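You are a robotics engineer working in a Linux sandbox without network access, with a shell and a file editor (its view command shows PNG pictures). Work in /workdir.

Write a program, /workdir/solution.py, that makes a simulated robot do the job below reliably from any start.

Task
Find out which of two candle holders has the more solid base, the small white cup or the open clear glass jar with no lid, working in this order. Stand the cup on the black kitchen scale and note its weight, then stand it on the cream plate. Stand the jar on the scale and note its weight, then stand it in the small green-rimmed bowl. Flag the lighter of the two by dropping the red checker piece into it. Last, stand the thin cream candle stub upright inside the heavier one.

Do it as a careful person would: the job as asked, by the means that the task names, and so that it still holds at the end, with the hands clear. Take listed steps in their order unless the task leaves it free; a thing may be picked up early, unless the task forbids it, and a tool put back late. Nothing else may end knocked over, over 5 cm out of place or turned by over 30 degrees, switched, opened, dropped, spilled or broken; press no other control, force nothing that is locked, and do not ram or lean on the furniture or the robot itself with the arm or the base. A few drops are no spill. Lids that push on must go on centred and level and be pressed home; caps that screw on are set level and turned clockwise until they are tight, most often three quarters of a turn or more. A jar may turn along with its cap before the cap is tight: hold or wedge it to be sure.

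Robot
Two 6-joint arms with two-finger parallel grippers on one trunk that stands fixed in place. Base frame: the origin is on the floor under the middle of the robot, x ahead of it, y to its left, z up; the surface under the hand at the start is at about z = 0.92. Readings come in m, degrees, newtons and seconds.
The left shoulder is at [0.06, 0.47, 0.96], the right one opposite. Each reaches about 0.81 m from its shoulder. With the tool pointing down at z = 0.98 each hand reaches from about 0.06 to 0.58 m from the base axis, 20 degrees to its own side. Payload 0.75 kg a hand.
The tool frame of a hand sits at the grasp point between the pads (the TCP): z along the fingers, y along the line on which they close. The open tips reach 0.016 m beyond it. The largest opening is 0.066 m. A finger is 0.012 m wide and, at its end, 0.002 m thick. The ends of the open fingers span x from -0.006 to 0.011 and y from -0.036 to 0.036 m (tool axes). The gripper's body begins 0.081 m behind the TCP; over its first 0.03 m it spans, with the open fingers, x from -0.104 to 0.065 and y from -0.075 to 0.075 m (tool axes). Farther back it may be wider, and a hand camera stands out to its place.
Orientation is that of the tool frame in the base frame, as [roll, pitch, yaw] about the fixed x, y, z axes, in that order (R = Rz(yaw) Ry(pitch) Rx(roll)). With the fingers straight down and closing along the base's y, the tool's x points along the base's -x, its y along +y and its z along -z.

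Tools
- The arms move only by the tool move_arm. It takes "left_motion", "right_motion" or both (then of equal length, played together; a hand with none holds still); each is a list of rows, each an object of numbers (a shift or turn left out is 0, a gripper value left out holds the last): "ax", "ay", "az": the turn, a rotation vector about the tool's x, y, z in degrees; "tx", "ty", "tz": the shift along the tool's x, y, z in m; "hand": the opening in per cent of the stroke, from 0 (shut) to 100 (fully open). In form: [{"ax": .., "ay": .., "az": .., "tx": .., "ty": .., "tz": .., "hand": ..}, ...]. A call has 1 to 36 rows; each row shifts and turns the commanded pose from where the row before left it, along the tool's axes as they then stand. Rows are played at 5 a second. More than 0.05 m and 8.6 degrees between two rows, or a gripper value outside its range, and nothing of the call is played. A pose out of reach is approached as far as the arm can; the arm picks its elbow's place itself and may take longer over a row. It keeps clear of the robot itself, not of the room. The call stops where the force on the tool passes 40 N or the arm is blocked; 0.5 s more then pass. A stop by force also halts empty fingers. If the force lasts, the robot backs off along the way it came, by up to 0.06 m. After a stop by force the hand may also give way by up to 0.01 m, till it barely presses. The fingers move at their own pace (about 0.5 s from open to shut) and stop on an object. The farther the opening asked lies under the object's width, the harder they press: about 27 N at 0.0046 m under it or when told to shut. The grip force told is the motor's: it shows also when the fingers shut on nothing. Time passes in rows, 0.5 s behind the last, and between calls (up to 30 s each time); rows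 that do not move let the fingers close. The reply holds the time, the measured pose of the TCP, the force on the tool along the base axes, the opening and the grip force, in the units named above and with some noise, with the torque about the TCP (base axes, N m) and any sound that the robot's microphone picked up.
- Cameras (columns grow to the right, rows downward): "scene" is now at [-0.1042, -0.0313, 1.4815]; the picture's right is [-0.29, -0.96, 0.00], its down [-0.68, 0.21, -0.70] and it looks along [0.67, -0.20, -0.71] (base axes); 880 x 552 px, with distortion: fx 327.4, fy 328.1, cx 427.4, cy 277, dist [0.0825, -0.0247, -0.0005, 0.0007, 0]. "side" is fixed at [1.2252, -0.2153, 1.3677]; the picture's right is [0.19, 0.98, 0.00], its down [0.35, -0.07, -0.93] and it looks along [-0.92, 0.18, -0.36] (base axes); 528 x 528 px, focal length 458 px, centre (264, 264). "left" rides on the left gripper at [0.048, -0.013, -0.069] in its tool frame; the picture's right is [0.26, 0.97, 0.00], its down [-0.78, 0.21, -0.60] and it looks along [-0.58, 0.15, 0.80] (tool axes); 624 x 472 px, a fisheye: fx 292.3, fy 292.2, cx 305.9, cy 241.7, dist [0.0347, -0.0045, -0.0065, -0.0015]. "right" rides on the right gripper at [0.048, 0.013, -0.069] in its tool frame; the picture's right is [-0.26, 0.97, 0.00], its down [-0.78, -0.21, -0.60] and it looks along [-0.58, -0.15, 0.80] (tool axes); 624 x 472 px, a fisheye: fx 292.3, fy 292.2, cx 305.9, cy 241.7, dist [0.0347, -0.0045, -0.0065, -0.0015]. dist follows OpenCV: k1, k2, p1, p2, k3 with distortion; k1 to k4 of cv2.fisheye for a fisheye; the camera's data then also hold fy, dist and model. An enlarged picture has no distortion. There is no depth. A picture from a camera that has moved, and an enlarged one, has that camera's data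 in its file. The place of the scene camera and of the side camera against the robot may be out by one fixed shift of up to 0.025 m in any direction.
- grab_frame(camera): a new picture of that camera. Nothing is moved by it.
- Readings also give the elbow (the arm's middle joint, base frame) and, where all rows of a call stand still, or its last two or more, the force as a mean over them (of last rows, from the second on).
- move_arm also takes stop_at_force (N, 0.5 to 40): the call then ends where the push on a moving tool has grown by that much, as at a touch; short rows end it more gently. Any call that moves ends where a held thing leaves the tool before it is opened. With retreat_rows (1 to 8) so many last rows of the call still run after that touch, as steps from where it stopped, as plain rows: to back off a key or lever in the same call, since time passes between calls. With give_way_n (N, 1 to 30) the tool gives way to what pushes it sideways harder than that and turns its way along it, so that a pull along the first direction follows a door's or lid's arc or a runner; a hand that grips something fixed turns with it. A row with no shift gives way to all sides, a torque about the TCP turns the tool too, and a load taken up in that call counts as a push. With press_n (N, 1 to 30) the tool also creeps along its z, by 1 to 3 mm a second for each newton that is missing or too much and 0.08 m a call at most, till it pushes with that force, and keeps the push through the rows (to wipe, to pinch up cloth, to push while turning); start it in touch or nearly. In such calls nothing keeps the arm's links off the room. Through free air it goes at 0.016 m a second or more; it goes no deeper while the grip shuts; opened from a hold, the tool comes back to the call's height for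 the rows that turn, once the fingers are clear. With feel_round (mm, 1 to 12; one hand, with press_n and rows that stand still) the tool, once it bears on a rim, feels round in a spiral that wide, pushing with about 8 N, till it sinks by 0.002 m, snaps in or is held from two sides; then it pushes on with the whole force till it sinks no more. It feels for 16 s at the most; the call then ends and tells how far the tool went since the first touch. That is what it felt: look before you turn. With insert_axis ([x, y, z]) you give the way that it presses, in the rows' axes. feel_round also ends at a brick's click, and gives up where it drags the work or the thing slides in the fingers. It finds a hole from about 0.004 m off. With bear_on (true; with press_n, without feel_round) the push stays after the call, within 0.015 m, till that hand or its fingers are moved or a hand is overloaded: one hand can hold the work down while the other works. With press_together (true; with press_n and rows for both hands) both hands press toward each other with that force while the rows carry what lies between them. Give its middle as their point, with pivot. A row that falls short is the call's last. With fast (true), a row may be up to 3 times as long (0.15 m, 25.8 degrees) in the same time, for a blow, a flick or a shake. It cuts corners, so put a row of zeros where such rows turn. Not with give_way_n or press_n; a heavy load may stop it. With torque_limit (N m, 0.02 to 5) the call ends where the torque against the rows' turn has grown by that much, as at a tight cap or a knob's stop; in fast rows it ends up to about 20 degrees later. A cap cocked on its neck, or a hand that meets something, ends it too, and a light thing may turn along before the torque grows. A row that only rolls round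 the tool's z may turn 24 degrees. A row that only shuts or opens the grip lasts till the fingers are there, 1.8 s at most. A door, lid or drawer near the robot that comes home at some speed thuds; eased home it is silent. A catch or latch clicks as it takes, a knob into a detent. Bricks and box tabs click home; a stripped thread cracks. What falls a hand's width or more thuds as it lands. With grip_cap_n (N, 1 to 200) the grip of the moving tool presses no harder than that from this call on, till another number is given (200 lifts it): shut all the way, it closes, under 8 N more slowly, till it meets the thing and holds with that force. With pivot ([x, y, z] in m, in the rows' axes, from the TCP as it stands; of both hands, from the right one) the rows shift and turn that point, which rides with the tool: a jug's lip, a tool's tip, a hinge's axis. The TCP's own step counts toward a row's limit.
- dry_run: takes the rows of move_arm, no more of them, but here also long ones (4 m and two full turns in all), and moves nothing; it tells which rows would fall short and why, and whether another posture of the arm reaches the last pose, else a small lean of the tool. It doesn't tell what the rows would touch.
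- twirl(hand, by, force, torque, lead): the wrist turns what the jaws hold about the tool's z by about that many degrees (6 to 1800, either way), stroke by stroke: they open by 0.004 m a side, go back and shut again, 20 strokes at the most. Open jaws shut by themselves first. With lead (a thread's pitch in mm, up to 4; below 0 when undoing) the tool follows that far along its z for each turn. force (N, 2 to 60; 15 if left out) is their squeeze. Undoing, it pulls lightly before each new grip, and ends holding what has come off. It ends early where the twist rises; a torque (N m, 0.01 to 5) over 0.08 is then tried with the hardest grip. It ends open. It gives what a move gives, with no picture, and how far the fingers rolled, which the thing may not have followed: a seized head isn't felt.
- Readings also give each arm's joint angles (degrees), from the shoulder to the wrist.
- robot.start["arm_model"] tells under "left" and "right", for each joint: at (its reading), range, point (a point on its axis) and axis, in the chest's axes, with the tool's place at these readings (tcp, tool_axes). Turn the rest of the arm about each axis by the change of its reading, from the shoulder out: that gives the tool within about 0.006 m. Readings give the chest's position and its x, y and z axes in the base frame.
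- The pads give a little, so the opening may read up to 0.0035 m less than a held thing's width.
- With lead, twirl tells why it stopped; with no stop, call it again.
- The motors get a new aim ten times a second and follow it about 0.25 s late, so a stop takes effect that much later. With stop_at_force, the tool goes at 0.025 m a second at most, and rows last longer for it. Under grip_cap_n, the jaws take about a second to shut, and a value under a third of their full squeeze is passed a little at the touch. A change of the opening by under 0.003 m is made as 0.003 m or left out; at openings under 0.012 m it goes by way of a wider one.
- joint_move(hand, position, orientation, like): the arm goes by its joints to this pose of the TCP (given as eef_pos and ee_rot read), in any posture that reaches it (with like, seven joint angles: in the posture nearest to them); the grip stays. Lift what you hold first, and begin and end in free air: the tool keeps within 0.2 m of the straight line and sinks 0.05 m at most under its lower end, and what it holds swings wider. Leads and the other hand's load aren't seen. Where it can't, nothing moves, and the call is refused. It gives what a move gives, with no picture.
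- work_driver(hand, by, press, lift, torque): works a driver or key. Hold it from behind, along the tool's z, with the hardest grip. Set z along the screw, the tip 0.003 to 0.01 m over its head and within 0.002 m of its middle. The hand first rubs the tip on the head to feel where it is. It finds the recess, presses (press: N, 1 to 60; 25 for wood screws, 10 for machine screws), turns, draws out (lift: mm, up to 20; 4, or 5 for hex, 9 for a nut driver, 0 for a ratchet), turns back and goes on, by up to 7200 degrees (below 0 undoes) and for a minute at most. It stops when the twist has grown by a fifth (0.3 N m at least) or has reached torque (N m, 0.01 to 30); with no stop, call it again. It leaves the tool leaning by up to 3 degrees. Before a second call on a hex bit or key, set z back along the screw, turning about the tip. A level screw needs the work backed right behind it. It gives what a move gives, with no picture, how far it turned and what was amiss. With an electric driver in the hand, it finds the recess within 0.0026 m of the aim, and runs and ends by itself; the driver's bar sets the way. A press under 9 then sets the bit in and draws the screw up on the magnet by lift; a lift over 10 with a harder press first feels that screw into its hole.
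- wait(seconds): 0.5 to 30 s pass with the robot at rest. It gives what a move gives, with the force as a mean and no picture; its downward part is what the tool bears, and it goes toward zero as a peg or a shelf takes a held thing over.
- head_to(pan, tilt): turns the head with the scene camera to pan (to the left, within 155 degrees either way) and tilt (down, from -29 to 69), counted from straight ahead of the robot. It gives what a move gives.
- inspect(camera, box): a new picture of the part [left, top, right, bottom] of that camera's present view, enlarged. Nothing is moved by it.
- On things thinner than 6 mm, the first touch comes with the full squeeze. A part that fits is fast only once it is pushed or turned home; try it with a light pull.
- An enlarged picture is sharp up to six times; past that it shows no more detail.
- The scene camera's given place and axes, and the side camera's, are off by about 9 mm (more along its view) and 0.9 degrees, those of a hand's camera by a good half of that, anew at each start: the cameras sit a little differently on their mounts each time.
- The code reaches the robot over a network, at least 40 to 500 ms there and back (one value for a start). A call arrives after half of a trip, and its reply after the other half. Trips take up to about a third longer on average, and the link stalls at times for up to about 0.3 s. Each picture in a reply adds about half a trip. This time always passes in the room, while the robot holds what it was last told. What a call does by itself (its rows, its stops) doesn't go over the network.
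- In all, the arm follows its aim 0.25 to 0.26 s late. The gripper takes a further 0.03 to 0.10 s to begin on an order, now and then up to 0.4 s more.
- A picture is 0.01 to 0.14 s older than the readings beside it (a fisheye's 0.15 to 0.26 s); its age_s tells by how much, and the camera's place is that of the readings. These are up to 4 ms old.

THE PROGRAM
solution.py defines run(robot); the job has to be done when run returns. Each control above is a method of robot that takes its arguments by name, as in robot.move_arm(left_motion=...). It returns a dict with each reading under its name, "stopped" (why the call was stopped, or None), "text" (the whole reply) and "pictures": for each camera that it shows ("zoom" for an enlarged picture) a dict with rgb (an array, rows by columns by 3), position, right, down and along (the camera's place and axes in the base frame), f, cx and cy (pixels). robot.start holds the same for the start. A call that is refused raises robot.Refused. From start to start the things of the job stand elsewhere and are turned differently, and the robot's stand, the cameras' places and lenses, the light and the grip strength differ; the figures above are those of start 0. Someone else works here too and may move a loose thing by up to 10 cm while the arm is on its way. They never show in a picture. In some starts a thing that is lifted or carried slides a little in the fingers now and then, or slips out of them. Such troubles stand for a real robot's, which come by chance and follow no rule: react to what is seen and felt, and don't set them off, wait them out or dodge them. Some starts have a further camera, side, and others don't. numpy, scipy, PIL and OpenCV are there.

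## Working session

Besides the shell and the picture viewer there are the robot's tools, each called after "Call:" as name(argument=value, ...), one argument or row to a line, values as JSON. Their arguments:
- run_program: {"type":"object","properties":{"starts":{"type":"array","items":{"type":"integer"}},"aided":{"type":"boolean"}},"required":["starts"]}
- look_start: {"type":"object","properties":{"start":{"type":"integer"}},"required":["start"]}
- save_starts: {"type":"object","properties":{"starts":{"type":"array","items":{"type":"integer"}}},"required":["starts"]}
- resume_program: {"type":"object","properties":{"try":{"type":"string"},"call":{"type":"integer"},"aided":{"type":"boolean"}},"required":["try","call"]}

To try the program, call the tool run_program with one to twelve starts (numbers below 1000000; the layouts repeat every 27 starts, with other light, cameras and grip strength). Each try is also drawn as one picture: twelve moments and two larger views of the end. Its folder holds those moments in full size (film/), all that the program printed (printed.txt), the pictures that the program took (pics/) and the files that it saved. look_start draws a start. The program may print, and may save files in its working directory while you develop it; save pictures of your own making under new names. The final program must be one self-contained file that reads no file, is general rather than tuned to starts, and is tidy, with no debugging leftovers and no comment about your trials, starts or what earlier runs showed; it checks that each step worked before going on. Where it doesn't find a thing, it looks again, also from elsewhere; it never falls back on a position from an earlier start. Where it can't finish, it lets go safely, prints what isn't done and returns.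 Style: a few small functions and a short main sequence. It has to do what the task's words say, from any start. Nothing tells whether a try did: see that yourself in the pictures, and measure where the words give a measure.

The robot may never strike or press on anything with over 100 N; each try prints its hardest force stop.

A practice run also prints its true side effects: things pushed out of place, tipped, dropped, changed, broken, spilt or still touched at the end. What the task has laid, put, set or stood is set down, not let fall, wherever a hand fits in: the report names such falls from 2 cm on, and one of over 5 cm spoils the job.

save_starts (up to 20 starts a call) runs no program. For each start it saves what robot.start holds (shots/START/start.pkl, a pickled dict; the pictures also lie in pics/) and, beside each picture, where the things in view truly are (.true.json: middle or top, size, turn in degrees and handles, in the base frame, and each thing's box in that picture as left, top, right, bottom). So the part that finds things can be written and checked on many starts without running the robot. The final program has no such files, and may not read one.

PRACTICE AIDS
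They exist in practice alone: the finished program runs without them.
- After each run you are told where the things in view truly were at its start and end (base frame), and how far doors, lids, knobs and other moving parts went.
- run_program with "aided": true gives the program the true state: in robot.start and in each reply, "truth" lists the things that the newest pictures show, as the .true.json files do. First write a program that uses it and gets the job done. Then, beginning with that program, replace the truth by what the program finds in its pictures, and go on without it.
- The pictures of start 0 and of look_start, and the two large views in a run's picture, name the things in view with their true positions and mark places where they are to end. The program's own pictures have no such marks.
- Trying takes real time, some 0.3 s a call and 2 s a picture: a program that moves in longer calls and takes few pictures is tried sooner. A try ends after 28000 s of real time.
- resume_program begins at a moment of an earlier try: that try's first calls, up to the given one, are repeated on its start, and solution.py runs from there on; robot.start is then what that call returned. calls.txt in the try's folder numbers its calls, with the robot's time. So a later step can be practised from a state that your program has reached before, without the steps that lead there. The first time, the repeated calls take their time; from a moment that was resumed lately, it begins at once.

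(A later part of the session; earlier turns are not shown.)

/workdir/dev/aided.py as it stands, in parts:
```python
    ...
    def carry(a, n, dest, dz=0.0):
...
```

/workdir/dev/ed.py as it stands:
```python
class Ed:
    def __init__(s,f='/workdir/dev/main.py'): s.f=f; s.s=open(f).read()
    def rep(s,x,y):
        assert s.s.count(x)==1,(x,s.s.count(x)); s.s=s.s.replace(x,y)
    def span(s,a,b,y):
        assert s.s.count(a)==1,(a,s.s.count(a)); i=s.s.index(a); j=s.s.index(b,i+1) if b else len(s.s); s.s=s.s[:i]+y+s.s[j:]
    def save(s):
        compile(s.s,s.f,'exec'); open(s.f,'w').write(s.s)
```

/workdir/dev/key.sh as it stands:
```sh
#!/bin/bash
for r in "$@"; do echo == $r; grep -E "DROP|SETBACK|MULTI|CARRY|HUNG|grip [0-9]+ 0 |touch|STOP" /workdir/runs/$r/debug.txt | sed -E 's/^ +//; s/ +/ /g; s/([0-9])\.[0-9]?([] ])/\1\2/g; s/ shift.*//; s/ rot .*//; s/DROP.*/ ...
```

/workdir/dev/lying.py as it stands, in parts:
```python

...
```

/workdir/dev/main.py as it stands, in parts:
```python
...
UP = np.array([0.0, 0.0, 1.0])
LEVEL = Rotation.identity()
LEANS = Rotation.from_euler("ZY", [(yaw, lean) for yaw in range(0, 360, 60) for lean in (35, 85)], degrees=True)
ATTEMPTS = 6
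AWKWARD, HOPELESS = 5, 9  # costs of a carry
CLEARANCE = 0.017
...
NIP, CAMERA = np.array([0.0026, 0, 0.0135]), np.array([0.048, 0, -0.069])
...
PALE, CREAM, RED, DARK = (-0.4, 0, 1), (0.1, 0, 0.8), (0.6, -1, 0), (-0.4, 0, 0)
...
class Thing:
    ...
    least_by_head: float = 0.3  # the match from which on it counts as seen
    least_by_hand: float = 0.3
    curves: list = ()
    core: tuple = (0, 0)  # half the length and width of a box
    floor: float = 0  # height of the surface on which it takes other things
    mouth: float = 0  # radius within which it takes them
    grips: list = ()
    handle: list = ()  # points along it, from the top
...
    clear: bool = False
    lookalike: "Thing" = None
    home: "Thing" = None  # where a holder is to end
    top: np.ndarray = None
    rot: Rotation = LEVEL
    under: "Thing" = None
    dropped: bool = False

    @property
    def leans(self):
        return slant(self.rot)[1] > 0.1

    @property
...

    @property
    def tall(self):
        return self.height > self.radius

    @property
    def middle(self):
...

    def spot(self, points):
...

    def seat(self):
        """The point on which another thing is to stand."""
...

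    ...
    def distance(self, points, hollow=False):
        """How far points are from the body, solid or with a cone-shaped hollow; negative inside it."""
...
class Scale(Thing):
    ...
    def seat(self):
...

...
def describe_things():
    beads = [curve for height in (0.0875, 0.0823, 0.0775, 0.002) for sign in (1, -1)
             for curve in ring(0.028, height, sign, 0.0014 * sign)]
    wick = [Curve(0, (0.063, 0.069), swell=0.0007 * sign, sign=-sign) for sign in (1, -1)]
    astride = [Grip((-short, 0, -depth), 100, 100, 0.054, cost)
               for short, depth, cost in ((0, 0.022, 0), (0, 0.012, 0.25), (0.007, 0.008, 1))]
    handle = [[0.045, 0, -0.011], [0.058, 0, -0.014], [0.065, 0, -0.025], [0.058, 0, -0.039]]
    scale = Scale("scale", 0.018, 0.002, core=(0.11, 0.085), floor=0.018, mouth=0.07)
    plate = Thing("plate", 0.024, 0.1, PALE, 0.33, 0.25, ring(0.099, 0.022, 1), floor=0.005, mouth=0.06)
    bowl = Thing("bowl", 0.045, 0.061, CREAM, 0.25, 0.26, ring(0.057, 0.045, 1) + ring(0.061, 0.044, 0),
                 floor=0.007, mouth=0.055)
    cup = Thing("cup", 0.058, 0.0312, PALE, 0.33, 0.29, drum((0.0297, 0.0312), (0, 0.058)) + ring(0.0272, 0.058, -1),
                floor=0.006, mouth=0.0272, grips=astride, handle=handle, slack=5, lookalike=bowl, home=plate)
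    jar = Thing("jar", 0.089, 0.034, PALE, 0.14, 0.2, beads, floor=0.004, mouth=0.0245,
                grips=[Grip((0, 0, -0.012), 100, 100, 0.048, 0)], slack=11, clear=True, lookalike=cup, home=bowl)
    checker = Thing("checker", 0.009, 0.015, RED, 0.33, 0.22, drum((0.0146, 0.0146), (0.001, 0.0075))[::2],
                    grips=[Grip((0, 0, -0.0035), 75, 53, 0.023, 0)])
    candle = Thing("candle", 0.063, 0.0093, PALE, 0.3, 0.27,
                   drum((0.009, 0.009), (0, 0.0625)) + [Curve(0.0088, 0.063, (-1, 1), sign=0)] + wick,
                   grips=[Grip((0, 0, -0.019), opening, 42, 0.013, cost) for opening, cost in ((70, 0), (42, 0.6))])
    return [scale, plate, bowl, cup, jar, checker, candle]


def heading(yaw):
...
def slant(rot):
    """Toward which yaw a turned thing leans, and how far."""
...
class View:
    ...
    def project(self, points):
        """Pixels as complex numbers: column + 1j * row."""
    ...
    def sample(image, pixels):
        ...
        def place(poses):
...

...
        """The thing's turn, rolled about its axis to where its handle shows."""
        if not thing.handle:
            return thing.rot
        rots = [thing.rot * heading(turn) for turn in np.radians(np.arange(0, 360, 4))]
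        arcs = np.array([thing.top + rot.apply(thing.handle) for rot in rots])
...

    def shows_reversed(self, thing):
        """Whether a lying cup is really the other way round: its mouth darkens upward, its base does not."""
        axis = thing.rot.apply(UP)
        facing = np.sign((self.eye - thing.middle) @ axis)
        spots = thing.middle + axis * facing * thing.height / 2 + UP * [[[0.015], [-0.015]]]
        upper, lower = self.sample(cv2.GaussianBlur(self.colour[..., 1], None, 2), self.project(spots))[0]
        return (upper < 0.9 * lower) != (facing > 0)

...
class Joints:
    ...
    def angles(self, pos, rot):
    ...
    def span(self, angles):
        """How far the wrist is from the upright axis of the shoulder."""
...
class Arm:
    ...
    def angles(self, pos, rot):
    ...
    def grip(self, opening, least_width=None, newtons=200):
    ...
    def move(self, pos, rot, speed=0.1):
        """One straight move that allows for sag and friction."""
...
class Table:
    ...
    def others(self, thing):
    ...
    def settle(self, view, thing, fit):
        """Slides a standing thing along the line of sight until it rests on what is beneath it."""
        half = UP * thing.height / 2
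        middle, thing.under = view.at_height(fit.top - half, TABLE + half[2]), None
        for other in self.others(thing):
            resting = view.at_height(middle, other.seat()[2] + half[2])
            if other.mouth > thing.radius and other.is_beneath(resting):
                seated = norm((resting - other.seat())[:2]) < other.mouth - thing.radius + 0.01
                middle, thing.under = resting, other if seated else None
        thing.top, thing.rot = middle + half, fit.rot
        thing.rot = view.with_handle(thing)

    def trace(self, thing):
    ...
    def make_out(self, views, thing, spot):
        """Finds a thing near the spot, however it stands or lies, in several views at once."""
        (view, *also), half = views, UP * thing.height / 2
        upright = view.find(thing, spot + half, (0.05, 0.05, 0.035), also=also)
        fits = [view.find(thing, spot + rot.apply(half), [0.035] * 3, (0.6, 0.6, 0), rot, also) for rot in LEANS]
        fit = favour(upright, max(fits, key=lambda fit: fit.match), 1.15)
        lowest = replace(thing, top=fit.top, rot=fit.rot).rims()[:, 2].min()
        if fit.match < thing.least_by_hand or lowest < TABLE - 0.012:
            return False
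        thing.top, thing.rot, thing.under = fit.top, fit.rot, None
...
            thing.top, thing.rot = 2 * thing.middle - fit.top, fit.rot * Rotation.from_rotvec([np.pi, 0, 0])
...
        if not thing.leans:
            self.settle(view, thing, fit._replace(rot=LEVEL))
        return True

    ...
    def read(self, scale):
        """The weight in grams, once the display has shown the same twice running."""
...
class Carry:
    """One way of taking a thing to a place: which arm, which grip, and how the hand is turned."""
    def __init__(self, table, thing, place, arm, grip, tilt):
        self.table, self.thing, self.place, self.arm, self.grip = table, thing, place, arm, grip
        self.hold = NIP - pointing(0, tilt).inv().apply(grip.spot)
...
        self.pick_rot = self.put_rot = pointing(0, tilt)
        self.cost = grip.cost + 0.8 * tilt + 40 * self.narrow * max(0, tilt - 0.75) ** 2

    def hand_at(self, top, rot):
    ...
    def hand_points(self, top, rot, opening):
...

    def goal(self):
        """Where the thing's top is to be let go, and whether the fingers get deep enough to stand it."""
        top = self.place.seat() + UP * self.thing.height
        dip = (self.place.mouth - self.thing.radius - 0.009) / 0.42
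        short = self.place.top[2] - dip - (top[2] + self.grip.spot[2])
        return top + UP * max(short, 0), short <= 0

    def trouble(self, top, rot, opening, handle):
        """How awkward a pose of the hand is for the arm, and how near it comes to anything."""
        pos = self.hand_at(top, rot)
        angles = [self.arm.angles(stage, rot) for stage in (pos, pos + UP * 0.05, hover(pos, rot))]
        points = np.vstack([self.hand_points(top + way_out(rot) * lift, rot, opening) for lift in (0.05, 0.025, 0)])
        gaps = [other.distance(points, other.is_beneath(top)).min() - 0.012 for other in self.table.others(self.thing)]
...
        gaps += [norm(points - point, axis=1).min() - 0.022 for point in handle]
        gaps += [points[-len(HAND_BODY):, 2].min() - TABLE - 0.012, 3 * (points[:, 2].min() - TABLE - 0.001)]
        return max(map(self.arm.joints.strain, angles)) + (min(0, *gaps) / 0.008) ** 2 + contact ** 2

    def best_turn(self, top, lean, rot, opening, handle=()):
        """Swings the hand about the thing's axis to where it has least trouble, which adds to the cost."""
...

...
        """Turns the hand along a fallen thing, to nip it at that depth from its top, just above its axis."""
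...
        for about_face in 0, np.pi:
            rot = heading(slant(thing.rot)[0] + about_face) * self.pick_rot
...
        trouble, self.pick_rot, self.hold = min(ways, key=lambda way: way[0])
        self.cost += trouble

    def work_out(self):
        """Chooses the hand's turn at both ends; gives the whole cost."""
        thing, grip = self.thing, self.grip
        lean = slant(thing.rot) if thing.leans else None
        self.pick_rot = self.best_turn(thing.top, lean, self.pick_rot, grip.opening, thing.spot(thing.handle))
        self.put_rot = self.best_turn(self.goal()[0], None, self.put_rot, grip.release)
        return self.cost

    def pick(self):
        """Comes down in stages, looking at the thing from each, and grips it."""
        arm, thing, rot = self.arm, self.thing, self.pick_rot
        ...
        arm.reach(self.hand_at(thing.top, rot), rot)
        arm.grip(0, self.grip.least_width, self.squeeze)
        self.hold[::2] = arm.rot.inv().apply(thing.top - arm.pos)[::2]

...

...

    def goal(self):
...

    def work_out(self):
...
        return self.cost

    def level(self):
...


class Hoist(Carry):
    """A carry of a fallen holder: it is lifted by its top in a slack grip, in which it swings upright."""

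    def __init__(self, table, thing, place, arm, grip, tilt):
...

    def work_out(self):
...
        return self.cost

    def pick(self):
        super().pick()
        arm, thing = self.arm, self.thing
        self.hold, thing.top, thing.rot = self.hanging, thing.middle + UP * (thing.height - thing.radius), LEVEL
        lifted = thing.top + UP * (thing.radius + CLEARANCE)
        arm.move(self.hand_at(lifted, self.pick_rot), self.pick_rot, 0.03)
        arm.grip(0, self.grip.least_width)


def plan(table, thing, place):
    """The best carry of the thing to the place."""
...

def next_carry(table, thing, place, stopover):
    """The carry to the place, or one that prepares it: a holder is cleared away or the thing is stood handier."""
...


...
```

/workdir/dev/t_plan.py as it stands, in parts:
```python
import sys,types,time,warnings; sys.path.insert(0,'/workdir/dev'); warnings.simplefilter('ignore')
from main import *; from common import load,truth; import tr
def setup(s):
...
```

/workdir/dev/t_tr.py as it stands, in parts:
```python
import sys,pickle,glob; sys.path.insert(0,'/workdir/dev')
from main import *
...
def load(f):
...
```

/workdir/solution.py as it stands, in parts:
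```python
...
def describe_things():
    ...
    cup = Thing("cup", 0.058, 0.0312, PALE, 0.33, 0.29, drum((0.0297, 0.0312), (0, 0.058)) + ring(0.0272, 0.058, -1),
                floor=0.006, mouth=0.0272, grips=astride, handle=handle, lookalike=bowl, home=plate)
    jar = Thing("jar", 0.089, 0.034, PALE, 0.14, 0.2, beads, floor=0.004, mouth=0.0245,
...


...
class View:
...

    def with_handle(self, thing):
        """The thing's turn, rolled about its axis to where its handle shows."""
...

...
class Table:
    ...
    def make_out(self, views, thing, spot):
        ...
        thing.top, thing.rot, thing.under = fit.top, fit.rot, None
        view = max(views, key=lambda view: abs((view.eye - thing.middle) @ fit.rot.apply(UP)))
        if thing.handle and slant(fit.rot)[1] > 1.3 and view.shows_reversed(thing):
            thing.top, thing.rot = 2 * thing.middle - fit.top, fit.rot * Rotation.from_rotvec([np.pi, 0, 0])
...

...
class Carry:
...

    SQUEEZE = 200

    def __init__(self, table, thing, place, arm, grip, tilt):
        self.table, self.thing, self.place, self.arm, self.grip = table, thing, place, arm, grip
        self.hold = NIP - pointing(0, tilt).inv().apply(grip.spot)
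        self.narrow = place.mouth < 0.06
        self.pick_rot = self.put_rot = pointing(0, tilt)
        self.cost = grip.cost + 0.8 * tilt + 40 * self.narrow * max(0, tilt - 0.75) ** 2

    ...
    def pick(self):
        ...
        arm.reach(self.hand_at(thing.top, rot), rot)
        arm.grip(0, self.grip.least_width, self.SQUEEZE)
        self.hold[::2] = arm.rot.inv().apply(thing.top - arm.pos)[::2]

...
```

```bash
cd /workdir; export OMP_NUM_THREADS=1; cat > /tmp/e.py <<'EOF'
import sys; sys.path.insert(0,'/workdir/dev')
from ed import Ed
e=Ed()
e.span('''    def with_handle(self, thing):''','''    def shows_reversed(self, thing):''','''    def with_handle(self, thing, also=()):
        """The thing's turn, rolled about its axis to where its handle shows."""
        if not thing.handle:
            return thing.rot
        rots = [thing.rot * heading(turn) for turn in np.radians(np.arange(0, 360, 4))]
        arcs = np.array([thing.top + rot.apply(thing.handle) for rot in rots])
        paleness = sum(view.sample(cv2.GaussianBlur(view.colour @ np.float32(PALE), None, 1.5), view.project(arcs))
                       for view in (self, *also))
        sticks_up = thing.lies & (arcs[:, 0, 2] > thing.middle[2])
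        return rots[np.argmax(paleness.min(1) + 0.3 * paleness.mean(1) - 10 * sticks_up)]

''')
e.rep('''    @property
    def tall(self):''','''    @property
    def lies(self):
        return slant(self.rot)[1] > 1.3

    @property
    def tall(self):''')
e.rep('''        view = max(views, key=lambda view: abs((view.eye - thing.middle) @ fit.rot.apply(UP)))
        if thing.handle and slant(fit.rot)[1] > 1.3 and view.shows_reversed(thing):''','''        end_on = max(views, key=lambda view: abs((view.eye - thing.middle) @ fit.rot.apply(UP)))
        if thing.handle and thing.lies and end_on.shows_reversed(thing):''')
e.rep('''        thing.rot = view.with_handle(thing)
        if not thing.leans:''','''        thing.rot = view.with_handle(thing, also)
        if not thing.leans:''')
e.rep('''        gaps += [norm(points - point, axis=1).min() - 0.022 for point in handle]
''','''        contact = min(0, min(gaps) + 0.008) / 0.002
        gaps += [norm(points - point, axis=1).min() - 0.022 for point in handle]
''')
e.rep('''+ (min(0, *gaps) / 0.008) ** 2
''','''+ (min(0, *gaps) / 0.008) ** 2 + contact ** 2
''')
e.rep('''    clear: bool = False
''','''    slack: float = 0  # a grip, in newtons, in which it swings but does not fall
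    clear: bool = False
''')
e.rep('handle=handle, lookalike=bowl','handle=handle, slack=5, lookalike=bowl')
e.rep('clear=True, lookalike=cup','slack=11, clear=True, lookalike=cup')
e.rep('''    SQUEEZE = 200

''','')
e.rep('''        self.narrow = place.mouth < 0.06
''','''        self.narrow, self.squeeze = place.mouth < 0.06, 200
''')
e.rep('self.SQUEEZE)','self.squeeze)')
e.span('class Hoist(Carry):','def next_carry(','''class Haul(Carry):
    """A carry of a fallen cup that is too far off to be set upright: it is taken by its base and laid down nearer."""

    def straddle(self, depth):
        """Turns the hand along the fallen thing, to nip it at that depth from its top, just above its axis."""
        thing, ways = self.thing, []
        for about_face in 0, np.pi:
            rot = heading(slant(thing.rot)[0] + about_face) * self.pick_rot
            self.hold = NIP - rot.inv().apply(UP * 0.003 - thing.rot.apply(UP * depth))
            ways.append((self.trouble(thing.top, rot, self.grip.opening, thing.spot(thing.handle)), rot, self.hold))
        trouble, self.pick_rot, self.hold = min(ways, key=lambda way: way[0])
        self.cost += trouble

    def goal(self):
        return self.place.seat() + UP * self.thing.radius + self.thing.top - self.thing.middle, True

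    def work_out(self):
        self.straddle(self.thing.height - 0.011)
        self.put_rot = self.pick_rot
        self.cost += 2 + self.trouble(self.goal()[0], self.put_rot, self.grip.release, ())
        return self.cost

    def level(self):
        return self.arm.rot


class Hoist(Haul):
    """A carry of a fallen holder: it is lifted by its top in a slack grip, in which it swings upright."""

    goal, level = Carry.goal, Carry.level

    def __init__(self, table, thing, place, arm, grip, tilt):
        super().__init__(table, thing, place, arm, grip._replace(spot=(0, 0, -0.011)), tilt)
        self.hanging, self.squeeze = self.hold, thing.slack

    def work_out(self):
        self.put_rot = self.best_turn(self.goal()[0], None, self.put_rot, self.grip.release)
        self.straddle(-self.grip.spot[2])
        return self.cost

    def pick(self):
        super().pick()
        arm, thing = self.arm, self.thing
        self.hold, thing.top, thing.rot = self.hanging, thing.middle + UP * (thing.height - thing.radius), LEVEL
        lifted = thing.top + UP * (thing.radius + CLEARANCE)
        arm.move(self.hand_at(lifted, self.pick_rot), self.pick_rot, 0.03)
        arm.grip(0, self.grip.least_width)


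def plan(table, thing, place):
    """The best carry of the thing to the place."""
    kinds = [Hoist if thing.leans and thing.slack else Carry]
    if thing.lies and thing.handle and isinstance(place, Scale):
        kinds.append(Haul)
    options = product(kinds, table.arms, thing.grips, np.radians(range(6, 80, 4)))
    return min((kind(table, thing, place, *option) for kind, *option in options), key=lambda carry: carry.work_out())


''')
# straddle belongs to Carry, so that Hoist need not derive from Haul
i=e.s.index('    def straddle(self, depth):'); j=e.s.index('    def goal(self):',i); body=e.s[i:j]; e.s=e.s[:i]+e.s[j:]
e.rep('''    def work_out(self):
        """Chooses the hand's turn''',body+'''    def work_out(self):
        """Chooses the hand's turn''')
e.rep('class Hoist(Haul):','class Hoist(Carry):'); e.rep('''    goal, level = Carry.goal, Carry.level

''',''); e.rep('along the fallen thing','along a fallen thing')
e.save()
EOF
python3 /tmp/e.py
cat > /tmp/t.py <<'EOF'
import sys; sys.path.insert(0,'/workdir/dev')
from t_tr import *
import t_plan
for f in sys.argv[1:]:
    d=load('/workdir/runs/'+f+'.pkl'); tb=t_plan.setup(int(f.split('start')[1].split('/')[0])%27); th=[t for t in tb.things if t.name==d['name']][0]
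    if th.name=='jar': tb.things[3].top=tb.things[1].seat()+UP*.058
    print(f,tb.make_out(d['views'],th,d['spot']),np.round(th.rot.apply([1,0,0]),2),'true yaw',d['t']['yaw'])
    c=plan(tb,th,tb.things[0]); P=c.hand_points(th.top,c.pick_rot,100)
    print('  ',type(c).__name__,c.arm.side,round(180-np.degrees(slant(c.pick_rot)[1])),round(c.cost,2),{o.name: round(o.distance(P).min()*1000) for o in tb.others(th) if o.distance(P).min()<.03},[round(norm(P-p,axis=1).min()*1000) for p in th.spot(th.handle)],np.round(np.degrees(c.arm.angles(c.hand_at(th.top,c.pick_rot),c.pick_rot))))
EOF
(python3 /tmp/t.py 036_start131/trace_045 031_start31/trace_179 030_start33/trace_067 > /tmp/a.txt 2>&1 & python3 /tmp/t.py 031_start31/trace_069 031_start36/trace_071 030_start30/trace_065 > /tmp/b.txt 2>&1; wait); cat /tmp/a.txt /tmp/b.txt
```

```text
036_start131/trace_045 True [ 0.15 -0.89 -0.43] true yaw -79.0
   Haul right 58 4.9 {'scale': 10} [40, 43, 41, 29] [ 51.  57.  44. -54.  44.  70.]
031_start31/trace_179 True [-0.    0.01 -1.  ] true yaw 83.0
   Hoist right 66 3.63 {'scale': 22} [] [ 51.  63.  38. -68.  57.  87.]
030_start33/trace_067 True [ 0.89  0.45 -0.11] true yaw 27.0
   Haul left 26 2.8 {'plate': 9} [27, 29, 30, 22] [-23.  21.  87. -21.  53.  50.]
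031_start31/trace_069 True [ 0.81  0.38 -0.44] true yaw 29.0
   Hoist left 42 1.05 {'scale': 12} [18, 29, 37, 37] [-36.  41.  63. -28.  41.  43.]
031_start36/trace_071 True [ 0.98  0.11 -0.14] true yaw 6.0
   Hoist left 54 3.68 {'plate': 12, 'egg scale': 20} [10, 23, 33, 35] [-25.  30.  87. -64.  51.  97.]
030_start30/trace_065 True [-0.51 -0.75 -0.42] true yaw -125.0
   Hoist left 38 0.93 {'scale': 21} [17, 28, 36, 36] [-41.  41.  61.   6.  40. -10.]
```

```bash
cd /workdir; cat dev/main.py dev/rec2.py dev/lying.py | sed 's/^ATTEMPTS = 6/ATTEMPTS = 4/' > solution.py
```

```text
(no output)
```

Call:
resume_program(
  try="035_start131",
  call=55,
  aided=true,
)

```text
start 131: the program ran to its end; ended at 556 s after 243 calls; force stops 0; side effects: demitasse2 tipped; picture: runs/037_start131/film.png
truly, at the start (base frame, m): espresso cup middle [0.599, -0.03, 0.949], turned 0.0 degrees; kitchen scale pan top [0.438, -0.07, 0.938], turned -90.0 degrees; side plate middle [0.471, 0.186, 0.932], turned 100.0 degrees; mason jar middle [0.611, -0.145, 0.964], turned -13.0 degrees; pudding basin middle [0.603, -0.297, 0.943], turned -106.0 degrees; checker middle [0.311, -0.305, 0.924], turned 50.0 degrees; candle stub middle [0.32, 0.124, 0.952], turned -27.0 degrees; kitchen scale tare button middle [0.334, -0.125, 0.939], slid to -0.0 (shut 0.0, open 0.002); egg scale middle [0.47, 0.35, 0.962], turned 0.0 degrees; kitchen scale middle [0.42, -0.07, 0.929], turned -90.0 degrees; egg scale pan middle [0.518, 0.35, 0.967], slid to 0.0001 (shut 0.0, open 0.006)
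truly, at the end (base frame, m): espresso cup middle [0.448, -0.078, 0.967], turned -10.0 degrees; kitchen scale pan top [0.438, -0.07, 0.938], turned -90.0 degrees; side plate middle [0.471, 0.186, 0.932], turned 100.0 degrees; mason jar middle [0.611, -0.145, 0.964], turned -13.0 degrees; pudding basin middle [0.603, -0.297, 0.943], turned -106.0 degrees; checker middle [0.311, -0.305, 0.924], turned 50.0 degrees; candle stub middle [0.32, 0.124, 0.952], turned -27.0 degrees; egg scale middle [0.47, 0.35, 0.962], turned 0.0 degrees; egg scale pan middle [0.518, 0.35, 0.967], slid to 0.0001 (shut 0.0, open 0.006); kitchen scale tare button middle [0.334, -0.125, 0.939], slid to -0.0 (shut 0.0, open 0.002)
truly, parts that move: kitchen scale tare button slides from 0 (shut) to 2 (open) mm: -0 at the start, -0 to -0 on the way, -0 at the end; egg scale pan slides from 0 (shut) to 6 (open) mm: 0.1 at the start, 0.1 to 0.1 on the way, 0.1 at the end
Looking again: the cup is not seen at the scale.
Looking again: the right hand has lost its hold.
Looking again: the right hand is held up on its way.
cup FAILED the cup cannot be got to the scale
```

Call:
resume_program(
  try="031_start31",
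  call=162,
  aided=true,
)

```text
start 31: the program ran to its end; ended at 696 s after 134 calls; force stops 0; side effects: none; picture: runs/038_start31/film.png
truly, at the start (base frame, m): espresso cup middle [0.566, -0.029, 0.949], turned -2.0 degrees; kitchen scale pan top [0.388, -0.02, 0.938], turned -90.0 degrees; side plate middle [0.433, 0.233, 0.932], turned -180.0 degrees; mason jar middle [0.657, -0.151, 0.964], turned 128.0 degrees; pudding basin middle [0.484, -0.206, 0.943], turned -71.0 degrees; checker middle [0.32, -0.221, 0.924], turned -78.0 degrees; candle stub middle [0.295, 0.129, 0.952], turned 107.0 degrees; egg scale middle [0.42, 0.4, 0.962], turned 0.0 degrees; egg scale pan middle [0.468, 0.4, 0.967], slid to 0.0001 (shut 0.0, open 0.006)
truly, at the end (base frame, m): espresso cup middle [0.449, 0.23, 0.954], turned -5.0 degrees; kitchen scale pan top [0.388, -0.02, 0.938], turned -90.0 degrees; side plate middle [0.433, 0.233, 0.932], turned -180.0 degrees; mason jar middle [0.372, -0.02, 0.982], turned 156.0 degrees; pudding basin middle [0.484, -0.206, 0.943], turned -71.0 degrees; checker middle [0.32, -0.221, 0.924], turned -78.0 degrees; candle stub middle [0.295, 0.129, 0.952], turned 107.0 degrees; egg scale middle [0.42, 0.4, 0.962], turned 0.0 degrees; egg scale pan middle [0.468, 0.4, 0.967], slid to 0.0001 (shut 0.0, open 0.006)
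truly, parts that move: egg scale pan slides from 0 (shut) to 6 (open) mm: 0.1 at the start, 0.1 to 0.1 on the way, 0.1 at the end; kitchen scale tare button slides from 0 (shut) to 2 (open) mm: -0 at the start, -0 to -0 on the way, -0 at the end; island drawer slides from 0 (shut) to 410 (open) mm: 0 at the start, 0 to 0 on the way, 0 at the end; island child lock turns from 0 (shut) to 90 (open) degrees: -0 at the start, -0 to -0 on the way, -0 at the end
Looking again: the jar is not seen at the scale.
Looking again: the jar is not where it was.
jar ok
```

```bash
cd /workdir; cp dev/main_v8.py solution.py; sed -i 's/|touch|STOP"/|touch|STOP|GAPS"/' dev/key.sh; dev/key.sh 037_start131 038_start31 | grep -v -E "best 0.[01]"; grep -B4 "held up" runs/037_start131/debug.txt | cut -c1-130
```

```text
== 037_start131
MULTI 45 cup up 0.16 best 0.35 mid [600 -6 952]  [10 90] T [594 -34 943] tilt 88
GAPS {'scale': 9} table 27 self 49 handle [38, 42, 40, 27] [170 -914 -366]
CARRY 46 cup scale Haul right (0, 0, -0.022) tilt 58 swing -29 handle -56 cost 4.45
grip 57 0 0.0594 25
touch 3.4
SETBACK 73 the cup is not seen at the scale
MULTI 95 cup up 0.15 best 0.35 mid [442 -58 971]  [11 89] T [438 -84 961] tilt 89
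GAPS {} table 88 self 34 handle [18, 28, 37, 37] [174 -886 -429]
CARRY 96 cup scale Hoist right (0, 0, -0.011) tilt 34 swing -35 handle -53 cost 1.06
grip 114 0 0.0634 5
STOP 115 stopped in row 9 (right hand): the held thing left the tool; the commanded pose is now the measured one
SETBACK 115 the right hand has lost its hold
MULTI 129 cup up 0.11 best 0.38 mid [440 -65 978]  [20 43] T [445 -85 967] tilt 44
GAPS {} table 114 self 47 handle [31, 41, 50, 49] [736 -466 -489]
CARRY 130 cup scale Hoist right (0, 0, -0.011) tilt 30 swing -26 handle -43 cost 0.68
grip 143 0 0.0621 6
grip 145 0 0.0617 25
HUNG 45 [431 -89 1018]
touch 2.2
MULTI 178 cup up 0.15 best 0.42 mid [435 -71 978]  [48 42] T [444 -85 967] tilt 44
GAPS {} table 121 self 50 handle [29, 39, 48, 48] [882 -105 -458]
CARRY 179 cup scale Hoist right (0, 0, -0.011) tilt 26 swing 1 handle -47 cost 0.41
grip 192 0 0.0625 5
grip 194 0 0.0619 24
HUNG 44 [435 -95 1010]
SETBACK 203 the right hand is held up on its way
SETBACK 220 nothing bears up the right hand
SETBACK 220 nothing bears up the right hand
MULTI 234 cup up 0.13 best 0.25 mid [465 -55 960]  [-134 58] T [448 -78 967] tilt 44
MULTI 242 cup up 0.17 best 0.38 mid [440 -64 978]  [52 37] T [448 -78 967] tilt 44
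SETBACK 243 the cup cannot be got to the scale
== 038_start31
MULTI 45 jar up 0.06 best 0.30 mid [569 -47 952]  [-7 90] T [566 -49 952] tilt 90
GAPS {'scale': 18} table 12 self 12 handle [] [-4 5 -1000]
CARRY 46 jar scale Hoist right (0, 0, -0.011) tilt 66 swing -44 handle 2 cost 3.21
grip 64 0 0.0612 10
grip 66 0 0.0577 26
HUNG 21 [541 -42 1027]
touch -3.8
SETBACK 89 the jar is not seen at the scale
MULTI 111 jar up 0.23 best 0.34 mid [367 -70 984]  [45 1] T [365 -72 982] tilt 0
GAPS {} table 135 self 53 handle [] [1000 0 0]
CARRY 112 jar scale Carry right (0, 0, -0.012) tilt 30 swing 0 handle -52 cost 0.49
SETBACK 119 the jar is not where it was
MULTI 133 jar up 0.21 best 0.21 mid [377 -15 980]  [0 0] T [372 -20 982] tilt 0
  find 200 cup [429.5 -79.1 1036.5] d [-14.2 -18.7 -12.7] [17.6 -3.1  0. ] m 0.31 TRUE [443.0 -84.0 1026.0] tilt 44 yaw -11.0
 lower
    mv 201 r 473.4 d [17.3 27.3 0.0] err [-8.3 -9.1 -6.9] 0.3 F [-8.0, -9.1, -3.3] w 0.0619 q [14, -10, 107]
    mv 202 r 474.6 d [8.3 9.1 6.9] err [-8.3 -9.3 -6.9] 0.1 F [-3.4, -2.5, -0.6] w 0.0619 q [14, -10, 107]
SETBACK 203 the right hand is held up on its way
```

```bash
cd /workdir; cat > /tmp/e.py <<'EOF'
import sys; sys.path.insert(0,'/workdir/dev')
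from ed import Ed
e=Ed()
e.rep('kinds = [Hoist if thing.leans and thing.slack else Carry]','kinds = [Hoist if thing.slack and slant(thing.rot)[1] > 1 else Carry]')
e.rep('ATTEMPTS = 6','ATTEMPTS = 8')
e.save()
EOF
python3 /tmp/e.py; cat dev/main.py dev/rec2.py dev/lying.py | sed 's/^ATTEMPTS = 8/ATTEMPTS = 4/' > solution.py; sed -n 114,122p runs/037_start131/calls.txt | tr '\n' ';'; sed -n 170,177p runs/037_start131/calls.txt | tr '\n' ';'; wc -l runs/037_start131/calls.txt
```

```text
114 214.1 s move_arm;115 215.1 s move_arm;116 218.1 s move_arm;117 218.2 s inspect;118 219.4 s move_arm;119 220.6 s move_arm;120 221.6 s move_arm;121 222.6 s move_arm;122 223.6 s move_arm;170 321.9 s move_arm;171 323.1 s move_arm;172 325.5 s move_arm;173 326.5 s move_arm;174 327.5 s move_arm;175 331.1 s move_arm;176 331.1 s inspect;177 335.0 s move_arm;298 runs/037_start131/calls.txt
```

Call:
resume_program(
  try="037_start131",
  call=175,
  aided=true,
)

```text
start 131: the program ran to its end; ended at 507 s after 94 calls; force stops 0; side effects: none; picture: runs/039_start131/film.png
truly, at the start (base frame, m): espresso cup middle [0.599, -0.03, 0.949], turned 0.0 degrees; kitchen scale pan top [0.438, -0.07, 0.938], turned -90.0 degrees; side plate middle [0.471, 0.186, 0.932], turned 100.0 degrees; mason jar middle [0.611, -0.145, 0.964], turned -13.0 degrees; pudding basin middle [0.603, -0.297, 0.943], turned -106.0 degrees; checker middle [0.311, -0.305, 0.924], turned 50.0 degrees; candle stub middle [0.32, 0.124, 0.952], turned -27.0 degrees; kitchen scale tare button middle [0.334, -0.125, 0.939], slid to -0.0 (shut 0.0, open 0.002); egg scale middle [0.47, 0.35, 0.962], turned 0.0 degrees; kitchen scale middle [0.42, -0.07, 0.929], turned -90.0 degrees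; egg scale pan middle [0.518, 0.35, 0.967], slid to 0.0001 (shut 0.0, open 0.006)
truly, at the end (base frame, m): espresso cup middle [0.451, -0.081, 0.967], turned -28.0 degrees; kitchen scale pan top [0.438, -0.07, 0.938], turned -90.0 degrees; side plate middle [0.471, 0.186, 0.932], turned 100.0 degrees; mason jar middle [0.611, -0.145, 0.964], turned -13.0 degrees; pudding basin middle [0.603, -0.297, 0.943], turned -106.0 degrees; checker middle [0.311, -0.305, 0.924], turned 50.0 degrees; candle stub middle [0.32, 0.124, 0.952], turned -27.0 degrees; egg scale middle [0.47, 0.35, 0.962], turned 0.0 degrees; egg scale pan middle [0.518, 0.35, 0.967], slid to 0.0001 (shut 0.0, open 0.006); kitchen scale tare button middle [0.334, -0.125, 0.939], slid to -0.0 (shut 0.0, open 0.002)
truly, parts that move: kitchen scale tare button slides from 0 (shut) to 2 (open) mm: -0 at the start, -0 to -0 on the way, -0 at the end; egg scale pan slides from 0 (shut) to 6 (open) mm: 0.1 at the start, 0.1 to 0.1 on the way, 0.1 at the end
cup ok
```

```bash
cd /workdir; cp dev/main_v8.py solution.py; dev/key.sh 039_start131 | grep -v -E "best 0.[01]|GAPS"
```

```text
== 039_start131
MULTI 45 cup up 0.19 best 0.43 mid [441 -65 978]  [20 40] T [445 -85 967] tilt 44
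CARRY 46 cup scale Carry right (0, 0, -0.022) tilt 27 swing 16 handle -20 cost 1.14
grip 61 0 0.0616 26
touch 0.8
MULTI 93 cup up 0.47 best 0.50 mid [442 -63 967]  [-141 2] T [451 -81 967] tilt 0
```

```bash
cd /workdir/dev; export OMP_NUM_THREADS=1; cp main.py main_v9.py; sed 's/from main import/from main_v8 import/' t_plan.py > /tmp/t_plan_old.py; (timeout 570 python3 t_plan.py 0 1 > /tmp/new.txt & timeout 570 python3 /tmp/t_plan_old.py 0 1 > /tmp/old.txt; wait); python3 - <<'EOF'
a=open('/tmp/old.txt').read().splitlines(); b=open('/tmp/new.txt').read().splitlines(); print(len(a),len(b)); m=0
for x,y in zip(a,b):
    for k,(p,q) in enumerate(zip(x.split('|')[:6],y.split('|')[:6])):
        if p and q:
            m=max(m,float(q.split()[-1]))
            if p!=q: print(x[:2],k,p,'->',q)
print('max cost',m)
EOF
awk 'length>120{print FNR": "length}' main.py
```

```text
27 27
max cost 2.2
```

```bash
cd /workdir; cp dev/main_v9.py solution.py; grep -n -i -E "open\(|pickle|truth|debug|trial|start [0-9]|TODO" solution.py; python3 - <<'EOF'
import ast,re
s=open('/workdir/solution.py').read(); t=ast.parse(s)
names=[n.name for n in ast.walk(t) if isinstance(n,(ast.FunctionDef,ast.ClassDef))]+[a.asname or a.name for n in t.body if isinstance(n,(ast.Import,ast.ImportFrom)) for a in n.names]+[x.id for n in t.body if isinstance(n,ast.Assign) for x in ast.walk(n.targets[0]) if isinstance(x,ast.Name)]
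print('unused:',[n for n in set(names) if len(re.findall(r'\b'+n+r'\b',s))<2])
EOF
```

```text
255:        trial = np.clip(pool + RNG.uniform(0.1, 0.9, (len(pool), 1)) * step, -spread, spread)
256:        fresh = score(trial)
258:        pool[better], marks[better] = trial[better], fresh[better]
unused: []
```

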